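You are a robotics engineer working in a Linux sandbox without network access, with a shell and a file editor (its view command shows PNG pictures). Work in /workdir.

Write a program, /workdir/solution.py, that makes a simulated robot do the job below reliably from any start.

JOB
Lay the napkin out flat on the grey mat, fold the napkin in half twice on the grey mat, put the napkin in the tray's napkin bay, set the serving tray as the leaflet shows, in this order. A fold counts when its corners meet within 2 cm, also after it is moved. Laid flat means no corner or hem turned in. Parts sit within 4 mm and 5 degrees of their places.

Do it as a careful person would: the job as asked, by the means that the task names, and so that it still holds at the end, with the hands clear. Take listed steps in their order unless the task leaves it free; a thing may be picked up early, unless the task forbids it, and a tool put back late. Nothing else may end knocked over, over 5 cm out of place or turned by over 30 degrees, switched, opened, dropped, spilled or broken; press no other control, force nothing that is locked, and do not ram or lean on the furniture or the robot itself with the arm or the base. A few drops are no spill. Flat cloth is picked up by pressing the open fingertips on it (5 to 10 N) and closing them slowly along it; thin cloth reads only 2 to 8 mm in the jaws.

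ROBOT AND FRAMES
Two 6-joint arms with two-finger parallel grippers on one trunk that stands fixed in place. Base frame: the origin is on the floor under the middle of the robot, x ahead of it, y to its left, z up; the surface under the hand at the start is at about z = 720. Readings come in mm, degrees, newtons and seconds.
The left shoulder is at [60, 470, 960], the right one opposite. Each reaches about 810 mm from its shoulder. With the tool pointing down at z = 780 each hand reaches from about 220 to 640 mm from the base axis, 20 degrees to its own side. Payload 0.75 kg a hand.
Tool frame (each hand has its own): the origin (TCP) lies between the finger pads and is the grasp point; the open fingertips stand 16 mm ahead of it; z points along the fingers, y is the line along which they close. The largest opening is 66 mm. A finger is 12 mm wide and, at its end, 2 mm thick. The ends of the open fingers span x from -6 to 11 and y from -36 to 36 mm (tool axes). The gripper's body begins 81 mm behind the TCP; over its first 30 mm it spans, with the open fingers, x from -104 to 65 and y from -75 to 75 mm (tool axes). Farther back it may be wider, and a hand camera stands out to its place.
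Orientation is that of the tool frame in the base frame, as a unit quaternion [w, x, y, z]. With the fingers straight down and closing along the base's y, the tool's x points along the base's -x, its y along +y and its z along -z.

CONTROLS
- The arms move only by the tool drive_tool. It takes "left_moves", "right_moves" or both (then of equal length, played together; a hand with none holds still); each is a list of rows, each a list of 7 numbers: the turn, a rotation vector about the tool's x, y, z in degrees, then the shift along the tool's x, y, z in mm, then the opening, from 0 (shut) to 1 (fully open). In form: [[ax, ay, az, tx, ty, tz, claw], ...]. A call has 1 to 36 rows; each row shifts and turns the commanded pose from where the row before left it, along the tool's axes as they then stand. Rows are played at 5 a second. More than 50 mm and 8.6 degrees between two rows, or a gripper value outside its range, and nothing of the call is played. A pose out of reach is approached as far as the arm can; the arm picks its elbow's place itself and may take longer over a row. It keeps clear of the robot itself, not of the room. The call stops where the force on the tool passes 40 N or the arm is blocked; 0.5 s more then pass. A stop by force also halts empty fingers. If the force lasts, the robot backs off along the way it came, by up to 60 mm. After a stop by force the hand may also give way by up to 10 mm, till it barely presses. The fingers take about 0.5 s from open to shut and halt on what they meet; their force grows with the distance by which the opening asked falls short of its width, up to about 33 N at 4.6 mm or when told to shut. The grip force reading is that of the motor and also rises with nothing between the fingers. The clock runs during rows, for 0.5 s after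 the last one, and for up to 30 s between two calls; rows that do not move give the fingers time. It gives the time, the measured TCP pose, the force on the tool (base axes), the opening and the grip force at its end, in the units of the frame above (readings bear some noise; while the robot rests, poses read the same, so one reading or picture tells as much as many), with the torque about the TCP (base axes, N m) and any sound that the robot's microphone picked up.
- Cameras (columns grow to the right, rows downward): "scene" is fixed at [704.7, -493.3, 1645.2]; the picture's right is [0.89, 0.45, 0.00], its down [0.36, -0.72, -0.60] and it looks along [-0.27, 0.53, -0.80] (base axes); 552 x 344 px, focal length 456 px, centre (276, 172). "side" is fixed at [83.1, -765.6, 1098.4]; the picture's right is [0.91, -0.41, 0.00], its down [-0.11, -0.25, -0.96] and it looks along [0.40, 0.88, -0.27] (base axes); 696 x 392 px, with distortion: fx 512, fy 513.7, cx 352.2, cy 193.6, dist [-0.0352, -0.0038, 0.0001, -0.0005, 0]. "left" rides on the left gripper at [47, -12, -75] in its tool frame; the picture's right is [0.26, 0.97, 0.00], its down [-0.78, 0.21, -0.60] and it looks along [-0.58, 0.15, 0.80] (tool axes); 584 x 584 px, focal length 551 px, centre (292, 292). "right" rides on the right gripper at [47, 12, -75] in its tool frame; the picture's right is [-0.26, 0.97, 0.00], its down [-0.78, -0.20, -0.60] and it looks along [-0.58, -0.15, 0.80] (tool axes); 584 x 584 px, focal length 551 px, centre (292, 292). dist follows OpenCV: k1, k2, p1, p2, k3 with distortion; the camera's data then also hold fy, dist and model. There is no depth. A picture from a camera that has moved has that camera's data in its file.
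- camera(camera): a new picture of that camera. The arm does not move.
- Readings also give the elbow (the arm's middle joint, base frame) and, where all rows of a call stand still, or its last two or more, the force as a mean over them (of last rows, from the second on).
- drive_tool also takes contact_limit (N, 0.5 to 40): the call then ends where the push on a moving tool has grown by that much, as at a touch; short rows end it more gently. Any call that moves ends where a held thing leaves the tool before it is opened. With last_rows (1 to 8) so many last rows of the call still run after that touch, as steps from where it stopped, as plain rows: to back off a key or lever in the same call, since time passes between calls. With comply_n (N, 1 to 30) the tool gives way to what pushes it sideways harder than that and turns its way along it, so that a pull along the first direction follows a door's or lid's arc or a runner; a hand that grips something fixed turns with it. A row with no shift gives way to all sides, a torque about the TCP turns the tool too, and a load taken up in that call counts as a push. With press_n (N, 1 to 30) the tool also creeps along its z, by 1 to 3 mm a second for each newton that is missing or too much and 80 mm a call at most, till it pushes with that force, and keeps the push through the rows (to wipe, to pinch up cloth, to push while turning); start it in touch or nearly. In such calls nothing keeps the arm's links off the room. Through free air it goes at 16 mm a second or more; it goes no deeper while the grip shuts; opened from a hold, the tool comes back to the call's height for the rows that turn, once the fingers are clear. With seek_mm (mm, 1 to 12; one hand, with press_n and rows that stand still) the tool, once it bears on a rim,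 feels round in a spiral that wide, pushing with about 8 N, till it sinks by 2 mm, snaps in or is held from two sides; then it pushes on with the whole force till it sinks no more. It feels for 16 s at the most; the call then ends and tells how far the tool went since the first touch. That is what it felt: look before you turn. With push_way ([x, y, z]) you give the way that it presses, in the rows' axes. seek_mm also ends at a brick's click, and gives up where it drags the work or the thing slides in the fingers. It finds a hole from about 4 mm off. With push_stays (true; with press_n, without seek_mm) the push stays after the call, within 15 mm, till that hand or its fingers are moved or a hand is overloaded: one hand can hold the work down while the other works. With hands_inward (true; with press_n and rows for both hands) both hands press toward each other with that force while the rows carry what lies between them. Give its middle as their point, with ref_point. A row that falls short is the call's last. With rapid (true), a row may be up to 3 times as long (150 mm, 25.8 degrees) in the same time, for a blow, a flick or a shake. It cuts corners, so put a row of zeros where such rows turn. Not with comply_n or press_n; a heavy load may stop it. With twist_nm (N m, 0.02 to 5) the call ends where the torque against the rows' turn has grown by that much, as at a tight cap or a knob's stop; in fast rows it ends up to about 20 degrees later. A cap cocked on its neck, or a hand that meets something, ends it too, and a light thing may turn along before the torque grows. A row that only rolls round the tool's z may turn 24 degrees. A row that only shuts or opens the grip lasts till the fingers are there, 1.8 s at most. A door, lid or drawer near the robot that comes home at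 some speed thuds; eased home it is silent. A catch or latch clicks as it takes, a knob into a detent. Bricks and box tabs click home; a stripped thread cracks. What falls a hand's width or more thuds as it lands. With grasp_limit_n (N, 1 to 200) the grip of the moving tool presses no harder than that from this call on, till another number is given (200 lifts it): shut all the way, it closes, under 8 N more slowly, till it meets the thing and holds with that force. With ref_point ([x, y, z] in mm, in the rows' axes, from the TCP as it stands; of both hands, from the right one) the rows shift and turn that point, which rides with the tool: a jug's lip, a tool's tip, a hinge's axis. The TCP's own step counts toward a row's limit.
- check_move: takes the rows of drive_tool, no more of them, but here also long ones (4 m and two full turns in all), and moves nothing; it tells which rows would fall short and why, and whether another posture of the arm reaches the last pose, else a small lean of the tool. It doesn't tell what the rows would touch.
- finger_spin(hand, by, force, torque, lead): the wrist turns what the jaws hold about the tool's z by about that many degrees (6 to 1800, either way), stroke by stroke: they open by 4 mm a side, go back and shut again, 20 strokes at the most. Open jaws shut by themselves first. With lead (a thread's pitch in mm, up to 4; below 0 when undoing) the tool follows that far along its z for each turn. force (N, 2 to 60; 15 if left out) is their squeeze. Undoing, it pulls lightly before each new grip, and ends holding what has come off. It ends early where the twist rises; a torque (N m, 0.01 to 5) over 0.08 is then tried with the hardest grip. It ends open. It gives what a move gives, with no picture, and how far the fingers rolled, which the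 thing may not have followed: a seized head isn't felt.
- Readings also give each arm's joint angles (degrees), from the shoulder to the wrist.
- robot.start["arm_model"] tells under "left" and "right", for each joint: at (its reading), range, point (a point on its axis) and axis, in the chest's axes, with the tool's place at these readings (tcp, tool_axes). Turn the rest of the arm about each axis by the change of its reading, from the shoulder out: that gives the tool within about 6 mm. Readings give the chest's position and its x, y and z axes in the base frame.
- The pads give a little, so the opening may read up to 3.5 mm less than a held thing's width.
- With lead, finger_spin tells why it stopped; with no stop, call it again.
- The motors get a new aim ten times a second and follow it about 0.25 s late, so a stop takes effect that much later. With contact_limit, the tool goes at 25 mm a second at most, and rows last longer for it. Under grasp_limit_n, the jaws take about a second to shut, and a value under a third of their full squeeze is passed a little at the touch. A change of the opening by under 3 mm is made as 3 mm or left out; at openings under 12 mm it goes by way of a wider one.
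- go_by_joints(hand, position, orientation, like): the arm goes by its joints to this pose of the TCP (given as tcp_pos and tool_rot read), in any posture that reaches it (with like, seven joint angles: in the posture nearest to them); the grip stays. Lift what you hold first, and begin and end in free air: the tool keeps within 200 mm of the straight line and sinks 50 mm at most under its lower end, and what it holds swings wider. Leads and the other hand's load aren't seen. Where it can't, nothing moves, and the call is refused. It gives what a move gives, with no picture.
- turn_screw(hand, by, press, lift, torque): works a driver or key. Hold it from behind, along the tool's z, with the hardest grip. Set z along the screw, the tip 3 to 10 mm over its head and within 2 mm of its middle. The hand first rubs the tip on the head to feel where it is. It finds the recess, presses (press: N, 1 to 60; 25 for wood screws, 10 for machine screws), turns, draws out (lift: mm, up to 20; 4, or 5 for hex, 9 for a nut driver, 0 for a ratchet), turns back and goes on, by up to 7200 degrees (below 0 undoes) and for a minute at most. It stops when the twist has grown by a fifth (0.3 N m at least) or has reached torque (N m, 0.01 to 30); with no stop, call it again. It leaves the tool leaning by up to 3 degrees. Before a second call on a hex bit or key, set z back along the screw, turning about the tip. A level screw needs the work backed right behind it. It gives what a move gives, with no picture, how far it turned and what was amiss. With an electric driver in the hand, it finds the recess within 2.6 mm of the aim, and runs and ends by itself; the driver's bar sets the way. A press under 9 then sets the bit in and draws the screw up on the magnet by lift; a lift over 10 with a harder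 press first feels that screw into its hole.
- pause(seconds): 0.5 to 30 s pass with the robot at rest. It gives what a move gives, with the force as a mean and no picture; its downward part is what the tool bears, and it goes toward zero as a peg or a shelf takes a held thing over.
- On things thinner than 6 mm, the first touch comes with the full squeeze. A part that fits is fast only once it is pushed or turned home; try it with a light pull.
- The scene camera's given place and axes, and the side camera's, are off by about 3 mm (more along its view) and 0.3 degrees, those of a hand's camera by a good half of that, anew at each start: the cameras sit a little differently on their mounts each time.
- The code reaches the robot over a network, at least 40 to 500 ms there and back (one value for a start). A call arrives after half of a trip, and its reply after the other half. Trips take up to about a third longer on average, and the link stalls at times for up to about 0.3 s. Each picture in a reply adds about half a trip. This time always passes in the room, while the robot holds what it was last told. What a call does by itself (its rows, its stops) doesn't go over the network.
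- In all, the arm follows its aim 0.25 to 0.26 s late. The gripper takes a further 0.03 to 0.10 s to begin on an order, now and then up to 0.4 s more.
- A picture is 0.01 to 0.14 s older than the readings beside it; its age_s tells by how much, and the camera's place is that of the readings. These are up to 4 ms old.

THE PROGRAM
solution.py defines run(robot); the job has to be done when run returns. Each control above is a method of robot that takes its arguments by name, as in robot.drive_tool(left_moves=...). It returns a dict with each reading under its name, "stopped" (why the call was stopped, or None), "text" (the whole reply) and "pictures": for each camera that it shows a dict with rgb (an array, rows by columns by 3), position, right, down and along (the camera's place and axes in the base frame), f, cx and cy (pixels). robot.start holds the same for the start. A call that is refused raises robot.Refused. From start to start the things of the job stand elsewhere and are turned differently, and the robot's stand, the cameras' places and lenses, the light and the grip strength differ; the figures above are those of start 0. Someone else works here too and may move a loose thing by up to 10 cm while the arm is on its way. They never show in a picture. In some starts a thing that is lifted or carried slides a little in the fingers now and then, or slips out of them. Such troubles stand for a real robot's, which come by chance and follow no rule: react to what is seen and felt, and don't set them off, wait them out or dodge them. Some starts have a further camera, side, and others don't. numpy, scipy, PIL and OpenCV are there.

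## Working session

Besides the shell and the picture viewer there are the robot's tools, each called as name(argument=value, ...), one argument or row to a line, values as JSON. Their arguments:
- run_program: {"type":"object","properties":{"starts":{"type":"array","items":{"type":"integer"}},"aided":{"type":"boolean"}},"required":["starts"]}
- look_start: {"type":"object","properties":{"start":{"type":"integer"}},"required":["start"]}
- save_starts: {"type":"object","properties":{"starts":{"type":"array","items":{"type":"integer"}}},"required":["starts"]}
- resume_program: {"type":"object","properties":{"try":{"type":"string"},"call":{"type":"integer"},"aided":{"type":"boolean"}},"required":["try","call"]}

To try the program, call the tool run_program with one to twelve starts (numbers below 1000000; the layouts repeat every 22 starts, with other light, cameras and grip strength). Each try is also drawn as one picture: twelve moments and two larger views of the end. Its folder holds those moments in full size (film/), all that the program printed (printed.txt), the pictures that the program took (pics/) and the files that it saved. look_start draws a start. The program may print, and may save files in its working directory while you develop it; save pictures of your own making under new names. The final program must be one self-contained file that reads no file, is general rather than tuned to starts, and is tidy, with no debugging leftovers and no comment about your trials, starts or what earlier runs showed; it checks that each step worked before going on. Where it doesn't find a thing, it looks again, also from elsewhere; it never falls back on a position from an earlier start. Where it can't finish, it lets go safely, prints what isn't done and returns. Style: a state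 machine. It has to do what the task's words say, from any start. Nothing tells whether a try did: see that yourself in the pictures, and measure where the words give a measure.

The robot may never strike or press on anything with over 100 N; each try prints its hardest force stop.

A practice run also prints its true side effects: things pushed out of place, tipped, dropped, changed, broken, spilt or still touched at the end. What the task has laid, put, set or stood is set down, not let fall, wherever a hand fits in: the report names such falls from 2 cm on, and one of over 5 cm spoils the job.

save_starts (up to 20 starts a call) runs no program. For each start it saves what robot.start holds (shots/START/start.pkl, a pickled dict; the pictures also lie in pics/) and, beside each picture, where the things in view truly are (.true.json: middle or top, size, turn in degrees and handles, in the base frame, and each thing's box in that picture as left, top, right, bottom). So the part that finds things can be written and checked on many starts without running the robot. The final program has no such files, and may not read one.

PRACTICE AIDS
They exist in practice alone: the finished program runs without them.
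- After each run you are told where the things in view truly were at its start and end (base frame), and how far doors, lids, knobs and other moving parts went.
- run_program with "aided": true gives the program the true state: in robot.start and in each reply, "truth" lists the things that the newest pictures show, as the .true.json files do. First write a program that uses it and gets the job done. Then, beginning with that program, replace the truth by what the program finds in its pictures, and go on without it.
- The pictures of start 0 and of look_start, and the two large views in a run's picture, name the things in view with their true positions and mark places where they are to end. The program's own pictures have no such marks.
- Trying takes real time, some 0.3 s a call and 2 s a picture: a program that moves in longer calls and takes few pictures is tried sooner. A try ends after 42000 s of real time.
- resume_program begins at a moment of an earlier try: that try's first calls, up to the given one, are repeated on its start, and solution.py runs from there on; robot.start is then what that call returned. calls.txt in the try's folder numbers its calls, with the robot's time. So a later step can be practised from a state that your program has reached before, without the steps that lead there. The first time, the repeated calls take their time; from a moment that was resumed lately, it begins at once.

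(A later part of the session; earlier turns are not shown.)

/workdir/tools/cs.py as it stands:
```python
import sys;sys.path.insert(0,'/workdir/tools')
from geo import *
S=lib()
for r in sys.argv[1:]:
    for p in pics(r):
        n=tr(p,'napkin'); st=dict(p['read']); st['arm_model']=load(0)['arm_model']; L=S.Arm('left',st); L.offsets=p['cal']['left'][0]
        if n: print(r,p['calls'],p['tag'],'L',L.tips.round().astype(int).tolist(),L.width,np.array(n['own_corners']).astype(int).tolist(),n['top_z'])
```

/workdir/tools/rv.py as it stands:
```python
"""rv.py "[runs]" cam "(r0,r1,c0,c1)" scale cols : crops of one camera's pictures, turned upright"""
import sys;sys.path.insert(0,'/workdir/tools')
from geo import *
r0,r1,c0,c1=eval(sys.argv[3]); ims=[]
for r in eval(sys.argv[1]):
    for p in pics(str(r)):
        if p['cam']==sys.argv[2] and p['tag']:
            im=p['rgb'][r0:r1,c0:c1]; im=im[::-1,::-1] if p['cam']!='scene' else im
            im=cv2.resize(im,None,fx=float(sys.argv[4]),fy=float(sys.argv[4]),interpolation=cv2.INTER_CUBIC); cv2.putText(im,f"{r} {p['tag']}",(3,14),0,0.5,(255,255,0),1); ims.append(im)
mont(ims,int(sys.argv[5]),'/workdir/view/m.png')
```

```bash
cd /workdir; python3 tools/cs.py 99 100 | grep -v -e ' e! '; python3 tools/rv.py "[99,100]" right "(110,440,90,470)" 0.72 6
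```

```text
99 1  L [317, 524, 1141] 66.1 [[656, 397, 721], [292, 388, 739], [265, 745, 721], [637, 771, 721]] 739.0
99 8 p! L [464, 571, 721] 8.4 [[645, 402, 721], [302, 403, 739], [278, 734, 721], [626, 763, 721]] 743.0
99 10 a! L [460, 579, 811] 8.1 [[623, 439, 721], [315, 446, 739], [285, 717, 721], [617, 730, 721]] 829.0
99 12 b! L [457, 697, 820] 8.1 [[611, 550, 721], [350, 536, 739], [283, 708, 721], [618, 727, 721]] 835.0
99 14 c! L [453, 777, 819] 8.1 [[598, 611, 721], [356, 606, 739], [279, 759, 721], [625, 725, 721]] 834.0
99 16 d! L [451, 869, 735] 8.1 [[595, 671, 723], [344, 666, 739], [281, 776, 721], [613, 734, 721]] 759.0
99 21 end L [378, 632, 1073] 65.8 [[595, 669, 721], [344, 665, 739], [280, 776, 721], [613, 734, 721]] 757.0
100 1  L [317, 524, 1141] 66.1 [[656, 397, 721], [292, 388, 739], [265, 745, 721], [637, 771, 721]] 739.0
100 8 p! L [465, 571, 721] 7.3 [[644, 402, 721], [304, 401, 739], [281, 736, 721], [625, 763, 721]] 746.0
100 10 a! L [465, 523, 905] 5.0 [[586, 498, 721], [365, 452, 732], [365, 595, 721], [535, 593, 721]] 921.0
100 12 b! L [461, 610, 881] 5.0 [[572, 501, 721], [374, 500, 740], [365, 595, 721], [534, 600, 721]] 895.0
100 14 c! L [455, 718, 846] 5.0 [[582, 569, 721], [371, 559, 739], [365, 602, 721], [523, 645, 721]] 860.0
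100 16 d! L [452, 843, 737] 5.0 [[577, 639, 721], [346, 649, 737], [376, 652, 721], [531, 695, 721]] 756.0
100 21 end L [377, 633, 1073] 63.3 [[578, 639, 721], [346, 648, 737], [376, 652, 721], [531, 695, 721]] 755.0
```

View /workdir/view/m.png

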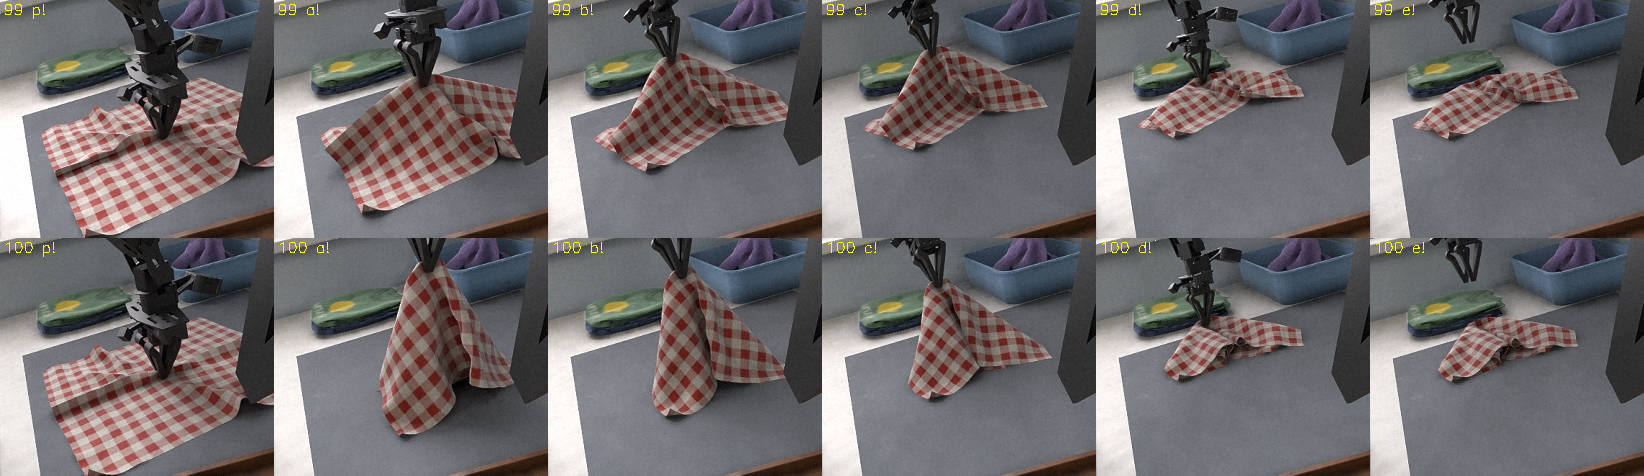

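```bash
cd /workdir && ls && ls src dev tools 2>/dev/null && wc -l src/* dev/lib*.py && cat src/a_core.py
```

```text
__pycache__
cmd
dev
go.sh
mk.sh
pics
runs
shots
solution.py
src
start0
tools
var
view
dev:
base.py
c1.py
e1.py
e10.py
e11.py
e12.py
e13.py
e14.py
e15.py
e16.py
e17.py
e18.py
e19.py
e2.py
e20.py
e21.py
e22.py
e23.py
e24.py
e25.py
e26.py
e27.py
e28.py
e29.py
e3.py
e30.py
e31.py
e32.py
e33.py
e34.py
e35.py
e36.py
e37.py
e38.py
e39.py
e4.py
e40.py
e41.py
e42.py
e5.py
e6.py
e7.py
e8.py
e9.py
lib1.py
lib2.py

src:
a_core.py
b_calib.py
c_cloth_sight.py
z_dev.py

tools:
ba.py
ba1.py
cs.py
dry.py
fv.py
geo.py
mont.py
mv.py
rv.py
seq.py
tag.py
th.py
tv.py
zone.py
zone2.py
  470 src/a_core.py
   71 src/b_calib.py
   93 src/c_cloth_sight.py
   72 src/z_dev.py
   99 dev/lib1.py
  148 dev/lib2.py
  953 total
"""Lay out and fold a napkin, put it in the tray's bay and set the condiment tray.

Lengths are in mm and angles in degrees; places are in the robot's base frame.
"""
import cv2
import numpy as np
from scipy import ndimage
from scipy.optimize import least_squares
from scipy.spatial.transform import Rotation

TABLE = 720.0
UP = np.array([0.0, 0.0, 1.0])


class Trouble(Exception):
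    """A step did not work out."""


# ---------------------------------------------------------------- geometry

def turn(*vector):
    return Rotation.from_rotvec(np.ravel(vector), degrees=True).as_matrix()


def turn_vector(matrix):
    return Rotation.from_matrix(matrix).as_rotvec(degrees=True)


def turn_between(a, b):
    axis = np.cross(a, b)
    return turn(unit(axis) * np.degrees(np.arctan2(norm(axis), np.dot(a, b))))


def norm(v):
    return np.linalg.norm(v, axis=-1)


def unit(v):
    v = np.asarray(v, float)
    return v / np.maximum(norm(v), 1e-9)[..., None]


def heading(angle):
    return np.array([np.cos(np.radians(angle)), np.sin(np.radians(angle)), 0.0])


def bearing(v):
    return np.degrees(np.arctan2(v[1], v[0]))


def wrap(angle, period=360.0):
    return (angle + period / 2) % period - period / 2


def at(p, z):
    return np.array([p[0], p[1], z], float)


def ease(t):
    return t * t * (3 - 2 * t)


# -------------------------------------------------------------------- arms

JAW = 66.0          # widest opening
TIP = 16.0          # the fingertips stand this far ahead of the TCP
ROLL = 168.0        # the wrist rolls this far either way
FINGERS_DOWN = np.diag([-1.0, 1.0, -1.0])
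CAMERA_PLACE, CAMERA_SIGHT = np.array([47.0, -12.0, -75.0]), np.array([-0.58, 0.15, 0.80])


class Arm:
    """Kinematics of one arm, with the offsets between its motors and its links."""

    LINKS = np.array([[0, 0, 0], [60, 0, 300], [0, 0, 300], [0, 0, 0], [0, 0, 0], [0, 0, 200]], float)
    MOVING = [0, 1, 3, 4, 5, 6]
    GIVE = np.array([0, 1.75, 2.1, 0, 0, 0]) * 1e-4     # degrees for each N mm
    BENCH = np.array([208.0, 615.0, 836.0])     # a corner of the bench that the arms stand on
    HAND = np.array([[0, 0, 16, 26], [0, 0, -40, 26], [-30, 0, -96, 44], [0, 0, -96, 38], [0, 0, -150, 14],
                     [0, 0, -200, 10], [0, 60, -96, 24], [0, -60, -96, 24]], float)  # balls round the hand: place in tool axes, radius

    def __init__(self, name, start):
        model = start["arm_model"][name]
        self.name = name
        self.shoulder = np.array(model["point"][1]) + start["chest position"]
        s = model["axis"][0][2]
        self.axes = np.array([[0, 0, s], [0, 1, 0], [0, 1, 0], [0, 0, s], [0, 1, 0], [0, 0, s]], float)
        self.limits = np.array(model["range"])[self.MOVING]
        self.offsets = np.zeros(6)
        self.mount = np.zeros(6)
        self.lag = np.zeros(6)
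        self.read(start)
        self.command = self.read_pose
        self.opening = min(self.width, JAW)

    def read(self, reply):
        w, x, y, z = reply[self.name + "_tool_rot"]
        self.read_pose = (np.array(reply[self.name + "_tcp_pos"]), Rotation.from_quat([x, y, z, w]).as_matrix())
        self.joints = np.array(reply[self.name + "_joint angles"])[self.MOVING]
        self.width = reply[self.name + "_grip_width"]
        self.force = np.array(reply.get(self.name + "_mean force", reply[self.name + "_force"]))

    def chain(self, q):
        """The tool's pose, and each joint's axis and place."""
        p, R, axes, places = self.shoulder, np.eye(3), [], []
        for axis, link, angle in zip(self.axes, self.LINKS, q):
            axes.append(R @ axis)
            places.append(p)
            R = R @ turn(axis * angle)
            p = p + R @ link
        return p, R, np.array(axes), np.array(places)

    def solve(self, p, R, near=np.zeros(6)):
        """Joint angles for a pose, elbow up and forearm rolled as in near; None if it is too far or too near."""
        wrist = p - R @ self.LINKS[5] - self.shoulder
        upper, fore, far = norm(self.LINKS[1]), norm(self.LINKS[2]), norm(wrist)
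        if not 60 < far < upper + fore - 2:
            return None
        crank = np.degrees(np.arctan2(self.LINKS[1, 0], self.LINKS[1, 2]))
        lean = np.degrees(np.arctan2(norm(wrist[:2]), wrist[2])
                          - np.arccos((upper ** 2 + far ** 2 - fore ** 2) / (2 * upper * far)))
        bend = np.degrees(np.arccos((far ** 2 - upper ** 2 - fore ** 2) / (2 * upper * fore)))
        rest = (turn(0, 0, bearing(wrist)) @ turn(0, lean + bend, 0)).T @ R
        s = self.axes[0, 2]
        roll = s * near[3] + wrap(bearing(rest[:, 2]) - s * near[3], 180)
        rest = turn(0, 0, -roll) @ rest
        pitch = np.degrees(np.arctan2(rest[0, 2], rest[2, 2]))
        spin = bearing((turn(0, -pitch, 0) @ rest)[:, 0])
        return np.array([s * bearing(wrist), lean - crank, bend + crank, s * roll, pitch, s * spin])

    def reaches(self, p, R, spare=1.0):
        q, margin = self.solve(p, R), spare * np.array([2, 2, 2, 5, 5, 5])
        if q is None or not 23 + margin[2] < q[2] < 155 - margin[2]:
            return False
        hand = p + self.HAND[:, :3] @ R.T
        if np.any(norm(np.maximum(np.abs(hand) - self.BENCH, 0)) < self.HAND[:, 3] + 4 * spare):
            return False
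        return bool(np.all(q > self.limits[:, 0] + margin) and np.all(q < self.limits[:, 1] - margin))

    def line(self, first, p, R):
        """Joint angles that take the TCP straight from a posture to a pose, without swinging the wrist over."""
        last = self.solve(p, R)
        if last is None:
            raise Trouble(f"the {self.name} hand cannot reach {np.round(p)}")
        ends = np.array([[*place, *self.stance(place, axes)] for place, axes in (self.chain(first)[:2], (p, R))])
        keys = np.linspace(*ends, 13)
        try:
            q = [first]
            for key in keys[1:-1]:
                q.append(self.solve(key[:3], self.nearest_attitude(key[:3], *key[3:], spare=0.0), q[-1]))
            q = np.array(q + [self.solve(p, R, q[-1])])
            steps = np.abs(np.diff(q[:, 3:], axis=0))
            if (steps.max() < 40 and np.abs(q[:, 3]).max() < 140 and np.abs(q[:, 5]).max() < 174
                    and steps[np.abs(q[1:, 4]) < 8, 0].sum() < 6):
                return q
        except Trouble:
            pass
        if abs(last[4]) < 3:
            last[3], last[5] = first[3], np.clip(last[3] + last[5] - first[3], -ROLL, ROLL)
        q = np.linspace(first, last, 13)
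        share = np.concatenate([[0], np.cumsum(np.clip(np.abs(q[1:, 4] + q[:-1, 4]) / 2 - 6, 0.01, 15))])
        rolled = first[3] + (last[3] - first[3]) * share / share[-1]
        q[:, 3], q[:, 5] = rolled, np.clip(q[:, 5] + q[:, 3] - rolled, -174, 174)
        for joints, key in zip(q[1:-1], keys[1:-1]):
            for _ in range(4):
                here, _, axes, places = self.chain(joints)
                step = np.linalg.lstsq(np.cross(axes[:3], here - places[:3]).T, key[:3] - here, rcond=0.05)[0]
                joints[:3] = np.clip(joints[:3] + np.clip(np.degrees(step), -15, 15), [-170, -100, 25], [170, 68, 153])
        return q

    def yielding(self, q, newtons):
        """How far beyond a posture the soft joints must be sent to press down that hard in it."""
        p, _, axes, places = self.chain(q)
        return (np.cross(p - places, -UP) * axes).sum(1) * self.GIVE * newtons

    def error(self, q, offsets=None):
        """The shift and turn that take a read pose to the true one."""
        p, R = self.chain(q)[:2]
        true_p, true_R = self.chain(q + (self.offsets if offsets is None else offsets))[:2]
        change = true_R @ R.T
        return true_p - change @ p, change

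    @property
    def pose(self):
        shift, change = self.error(self.joints)
        return shift + change @ self.read_pose[0], change @ self.read_pose[1]

    @property
    def place(self):
        return self.pose[0]

    @property
    def tips(self):
        p, R = self.pose
        return p + R[:, 2] * TIP

    def azimuth(self, p):
        return bearing(np.asarray(p[:2]) - self.shoulder[:2])

    def attitude(self, p, lean=0.0, roll=0.0, side=0.0):
        """Fingers down, rolled about themselves, then leaning away from the shoulder and to its left."""
        return turn(0, 0, self.azimuth(p)) @ turn(side, -lean, 0) @ turn(0, 0, roll) @ FINGERS_DOWN

    def stance(self, p, R):
        """The lean, roll and side that attitude() takes for this pose."""
        local = turn(0, 0, -self.azimuth(p)) @ R
        swing = turn_between(-UP, local[:, 2])
        side, back, _ = turn_vector(swing)
        return -back, bearing((swing.T @ local @ FINGERS_DOWN)[:, 0]), side

    def nearest_attitude(self, p, lean, roll, side=0.0, spare=1.0):
        """The attitude, with its lean changed as little as the arm's reach demands."""
        for change in sorted(range(-70, 71), key=abs):
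            R = self.attitude(p, lean + change, roll, side)
            if self.reaches(p, R, spare):
                return R
        raise Trouble(f"the {self.name} hand cannot reach {np.round(p)}")

    def aim(self, p, lean=0.0, yaw=None, opening=None):
        """A stop for Body.go(); with the fingers down the camera looks toward yaw and they close across it."""
        p = np.asarray(p, float)
        roll = 0.0 if yaw is None else np.clip(wrap(yaw - self.azimuth(p)), -ROLL, ROLL)
        return p, self.nearest_attitude(p, lean, roll), opening

    def standing(self, spot, yaw, rise=50.0):
        """The most upright pose with both fingertips on a spot, closing across yaw; None if there is none."""
        for tilt in sorted(range(-34, 39, 2), key=abs):
            R = turn(0, 0, yaw) @ turn(0, -tilt, 0) @ FINGERS_DOWN
            p = spot - R[:, 2] * TIP
            if self.reaches(p, R, 1.5) and self.reaches(p + rise * UP, R, 1.5):
                return p, R
        return None

    def sighting(self, eye, target, yaw=None):
        """A stop that puts the hand's camera at eye, looking at target; None if it is out of reach."""
        mirror = np.array([1, 1 if self.name == "left" else -1, 1])
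        way = unit(np.asarray(target, float) - eye)
        yaw = bearing(way) if yaw is None else yaw
        tilt = np.degrees(np.arctan2(way @ heading(yaw), -way[2]))
        R = turn(0, 0, yaw) @ turn(0, 36 - tilt, 0) @ FINGERS_DOWN
        R = turn_between(R @ (CAMERA_SIGHT * mirror), way) @ R
        p = eye - R @ (CAMERA_PLACE * mirror)
        return (p, R, JAW) if self.reaches(p, R) else None


# ---------------------------------------------------------------- pictures

FINGER_SHAPES = ([[0, 118], [135, 105], [132, 195], [0, 435]],
                 [[445, 245], [472, 192], [584, 255], [584, 584], [505, 584]])


class View:
    """A picture with its camera; a hand camera's place follows the arm's calibration."""

    def __init__(self, name, picture, arm=None):
        self.name, self.arm, self.rgb = name, arm, np.asarray(picture["rgb"])
        self.focal = np.array([picture["f"], picture.get("fy", picture["f"])])
        self.centre = np.array([picture["cx"], picture["cy"]])
        self.bulge = np.array(picture.get("dist", [0.0, 0.0]))[:2]
        u, _, v = np.linalg.svd(np.array([picture["right"], picture["down"], picture["along"]]).T)
        self.given = (np.array(picture["position"], float), u @ v)
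        self.joints = arm.joints if arm else None
        self.width = arm.width if arm else None
        self.locate()

    def located(self, offsets, mount):
        p, R = self.given
        shift, change = self.arm.error(self.joints, offsets)
        return shift + change @ (p + R @ mount[3:]), change @ R @ turn(mount[:3])

    def locate(self):
        self.eye, self.axes = self.located(self.arm.offsets, self.arm.mount) if self.arm else self.given

    def project(self, points):
        """Pixel indices of points; those behind the camera land far outside."""
        c = (np.asarray(points, float) - self.eye) @ self.axes
        x = np.where(c[..., 2:] > 1, c[..., :2] / np.maximum(c[..., 2:], 1), 50.0)
        r2 = np.minimum((x ** 2).sum(-1, keepdims=True), 1.5)
        return x * (1 + self.bulge[0] * r2 + self.bulge[1] * r2 ** 2) * self.focal + self.centre - 0.5

    def own_rays(self, pixels):
        x = seen = (np.asarray(pixels, float) + 0.5 - self.centre) / self.focal
        for _ in range(4):
            r2 = (x ** 2).sum(-1, keepdims=True)
            x = seen / (1 + self.bulge[0] * r2 + self.bulge[1] * r2 ** 2)
        return unit(np.concatenate([x, np.ones_like(x[..., :1])], -1))

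    def on_level(self, pixels, z):
        rays = self.own_rays(pixels) @ self.axes.T
        return self.eye + rays * ((z - self.eye[2]) / np.minimum(rays[..., 2:], -1e-3))

    def free(self):
        """The part of the picture that the open fingers leave free."""
        mask = np.ones(self.rgb.shape[:2], np.uint8)
        if self.arm:
            for shape in FINGER_SHAPES:
                cv2.fillPoly(mask, [np.array(shape)], 0)
            mask = cv2.erode(mask if self.name == "left" else mask[:, ::-1].copy(), np.ones((11, 11), np.uint8))
        return mask


# ------------------------------------------------------------------ motion

class Body:
    """Both arms and the cameras, moved in true poses."""

    ROW_MM, ROW_DEGREES, ROWS = 46.0, 7.9, 36

    def __init__(self, robot):
        self.robot = robot
        self.left, self.right = Arm("left", robot.start), Arm("right", robot.start)
        self.arms = (self.left, self.right)

    def other(self, arm):
        return self.right if arm is self.left else self.left

    def take(self, reply):
        for arm in self.arms:
            arm.read(reply)
        return reply

    def view(self, camera):
        arm = camera if isinstance(camera, Arm) else None
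        name = arm.name if arm else camera
        return View(name, self.robot.camera(camera=name)["pictures"][name], arm)

    def wait(self, seconds):
        self.take(self.robot.pause(seconds=seconds))

    def drive(self, aims, **options):
        """Play rows through the aims, {arm: [(place, axes, opening), ...]} as the motors read them.

        Returns why they were cut short, or None.
        """
        count = len(next(iter(aims.values())))
        for first in range(0, count, self.ROWS):
            moves = {}
            for arm, poses in aims.items():
                rows = moves[arm.name + "_moves"] = []
                for p, R, opening in poses[first:first + self.ROWS]:
                    last_p, last_R = arm.command
                    row = [*turn_vector(last_R.T @ R), *(last_R.T @ (p - last_p)), np.clip(opening / JAW, 0, 1)]
                    rows.append([float(v) for v in row])
                    arm.command, arm.opening = (p, R), opening
            reply = self.take(self.robot.drive_tool(**moves, **options))
            stopped = reply["stopped"] or next((key for key in reply if "out of reach" in key), None)
            if stopped or "press_n" in options:
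                for arm in aims:
                    arm.command = arm.read_pose
            if stopped:
                return stopped
        return None

    def follow(self, curves, speed=200.0, **options):
        """Move along curves, {arm: t -> (joint angles, opening)} with t from 0 to 1, at up to speed mm/s."""
        gaps = {}
        for arm, curve in curves.items():
            p, R = arm.chain(curve(0)[0] - arm.offsets)[:2]
            gaps[arm] = arm.command[0] - p, turn_vector(arm.command[1] @ R.T)

        def aims_at(arm, times):
            for t in times:
                q, opening = curves[arm](t)
                p, R = arm.chain(q - arm.offsets)[:2]
                yield p + gaps[arm][0] * (1 - t), turn(gaps[arm][1] * (1 - t)) @ R, opening

        fine = np.linspace(0, 1, 61)
        effort = np.zeros(len(fine) - 1)
        for arm, curve in curves.items():
            poses = list(aims_at(arm, fine))
            effort = np.maximum(effort, np.abs(np.diff([curve(t)[0] for t in fine], axis=0)).max(1) / 14)
            effort = np.maximum(effort, [max(norm(b[0] - a[0]) / min(speed / 5, self.ROW_MM),
                                             norm(turn_vector(a[1].T @ b[1])) / self.ROW_DEGREES)
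                                         for a, b in zip(poses, poses[1:])])
        done = np.concatenate([[0], np.cumsum(effort + 1e-6)])
        ramp = 2 if done[-1] > 2 else 0
        for count in range(int(np.ceil(done[-1])) + ramp, 400):
            steps = np.minimum(np.minimum(np.arange(count) + 1, count - np.arange(count)), ramp + 1)
            times = np.interp(np.cumsum(steps) / steps.sum() * done[-1], done, fine)
            aims = {arm: list(aims_at(arm, times)) for arm in curves}
            if all(norm(b[0] - a[0]) < 49.5 and norm(turn_vector(a[1].T @ b[1])) < 8.5
                   for arm, poses in aims.items() for a, b in zip([arm.command] + poses, poses)):
                return self.drive(aims, **options)
        raise Trouble("no smooth way was found for the arm")

    def route(self, arm, *stops):
        """A curve from here through stops (place, axes, opening); None keeps a value."""
        joints, openings = [arm.joints + arm.offsets], [arm.opening]
        for p, R, opening in stops:
            if R is None:
                R = arm.nearest_attitude(p, *arm.stance(*arm.chain(joints[-1])[:2]))
            joints += list(arm.line(joints[-1], p, R)[1:])
            openings.append(openings[-1] if opening is None else opening)
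        table = np.column_stack([joints, np.interp(np.linspace(0, 1, len(joints)), np.linspace(0, 1, len(openings)), openings)])

        def curve(t):
            row = np.array([np.interp(t, np.linspace(0, 1, len(table)), column) for column in table.T])
            return row[:6], row[6]
        return curve

    def move(self, stops, **options):
        """Take arms through their stops, {arm: [stop, ...]}; a way that falls short is taken up again."""
        for _ in range(3):
            stopped = self.follow({arm: self.route(arm, *way) for arm, way in stops.items()}, **options)
            if not stopped or "out of reach" not in stopped:
                return stopped
            stops = {arm: way[-1:] for arm, way in stops.items()}
        raise Trouble("an arm did not get where it was sent")

    def go(self, arm, *stops, **options):
        return self.move({arm: stops}, **options)

    def go_both(self, left_stops, right_stops, **options):
        return self.move({self.left: left_stops, self.right: right_stops}, **options)

    def grip(self, arm, opening, rows=1, **options):
        return self.drive({arm: [(*arm.command, w) for w in np.linspace(arm.opening, opening, rows + 1)[1:]]},
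                          **options)

    def shift(self, arm, by, rows=1, **options):
        """Move the command by a true shift, leaving the joints' lag as it is."""
        p, R = arm.command
        by = arm.error(arm.joints)[1].T @ np.asarray(by, float)
        return self.drive({arm: [(p + by * (k + 1) / rows, R, arm.opening) for k in range(rows)]}, **options)

    def settle(self, arm, p, R=None, within=1.5, tries=3):
        """Work off what the soft joints lag behind a pose."""
        for _ in range(tries):
            here, axes = arm.pose
            twist = np.zeros(3) if R is None else turn_vector(R @ axes.T)
            if norm(p - here) < within and norm(twist) < within / 2:
                break
            step = (p - here) * min(1.0, 20 / max(norm(p - here), 1e-6))
            if self.drive({arm: [(arm.command[0] + step, turn(np.clip(twist, -3, 3)) @ arm.command[1], arm.opening)]}):
                break

    def bear(self, arm, poses, newtons):
        """Press the fingertips down through poses (place of the tips, axes, opening)."""
        aims = []
        for tips, R, opening in poses:
            q = arm.solve(tips - R[:, 2] * TIP, R, arm.joints)
            aims.append((*arm.chain(q + arm.yielding(q, newtons) + arm.lag - arm.offsets)[:2], opening))
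        return self.drive({arm: aims})

    def touch(self, arm, spot, R, opening, within=2.0):
        """Set the fingertips down on a spot; returns the spot at the height at which they met it."""
        over, miss = spot - R[:, 2] * TIP, np.zeros(3)
        self.go(arm, (over + 50 * UP, R, opening), (over + 20 * UP, R, opening), speed=160)
        for tries_left in (2, 1, 0):
            for height in (14, 7):
                self.settle(arm, over + height * UP - miss, R, within=1.0, tries=1)
            if arm.tips[2] > spot[2] + 11:
                self.settle(arm, over + 7 * UP - miss, R, within=1.0, tries=1)
            arm.lag = arm.solve(*arm.command, arm.joints) - arm.solve(*arm.read_pose, arm.joints)
            self.bear(arm, [(spot - miss + UP * z, R, opening) for z in (3, 0, 0)], 3)
            off = at(arm.tips - spot, 0)
            if not tries_left or abs(off @ R[:, 1]) < within and norm(off) < 2.5 * within:
                return at(spot - miss, arm.tips[2])
            miss = miss + 0.6 * off
            self.go(arm, (over + 30 * UP, R, opening))

    def pinch(self, arm, spot, R, opening, newtons=5.0, within=2.0):
        """Gather flat cloth between the fingertips."""
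        spot = self.touch(arm, spot, R, opening, within)
        widths = [opening, *np.linspace(opening, 0, 2 + int(opening / 5))]
        for _ in range(3):
            if not self.bear(arm, [(spot, R, width) for width in widths], newtons):
                break
            widths = np.linspace(arm.width, 0, 2 + int(arm.width / 5))
        return spot
```

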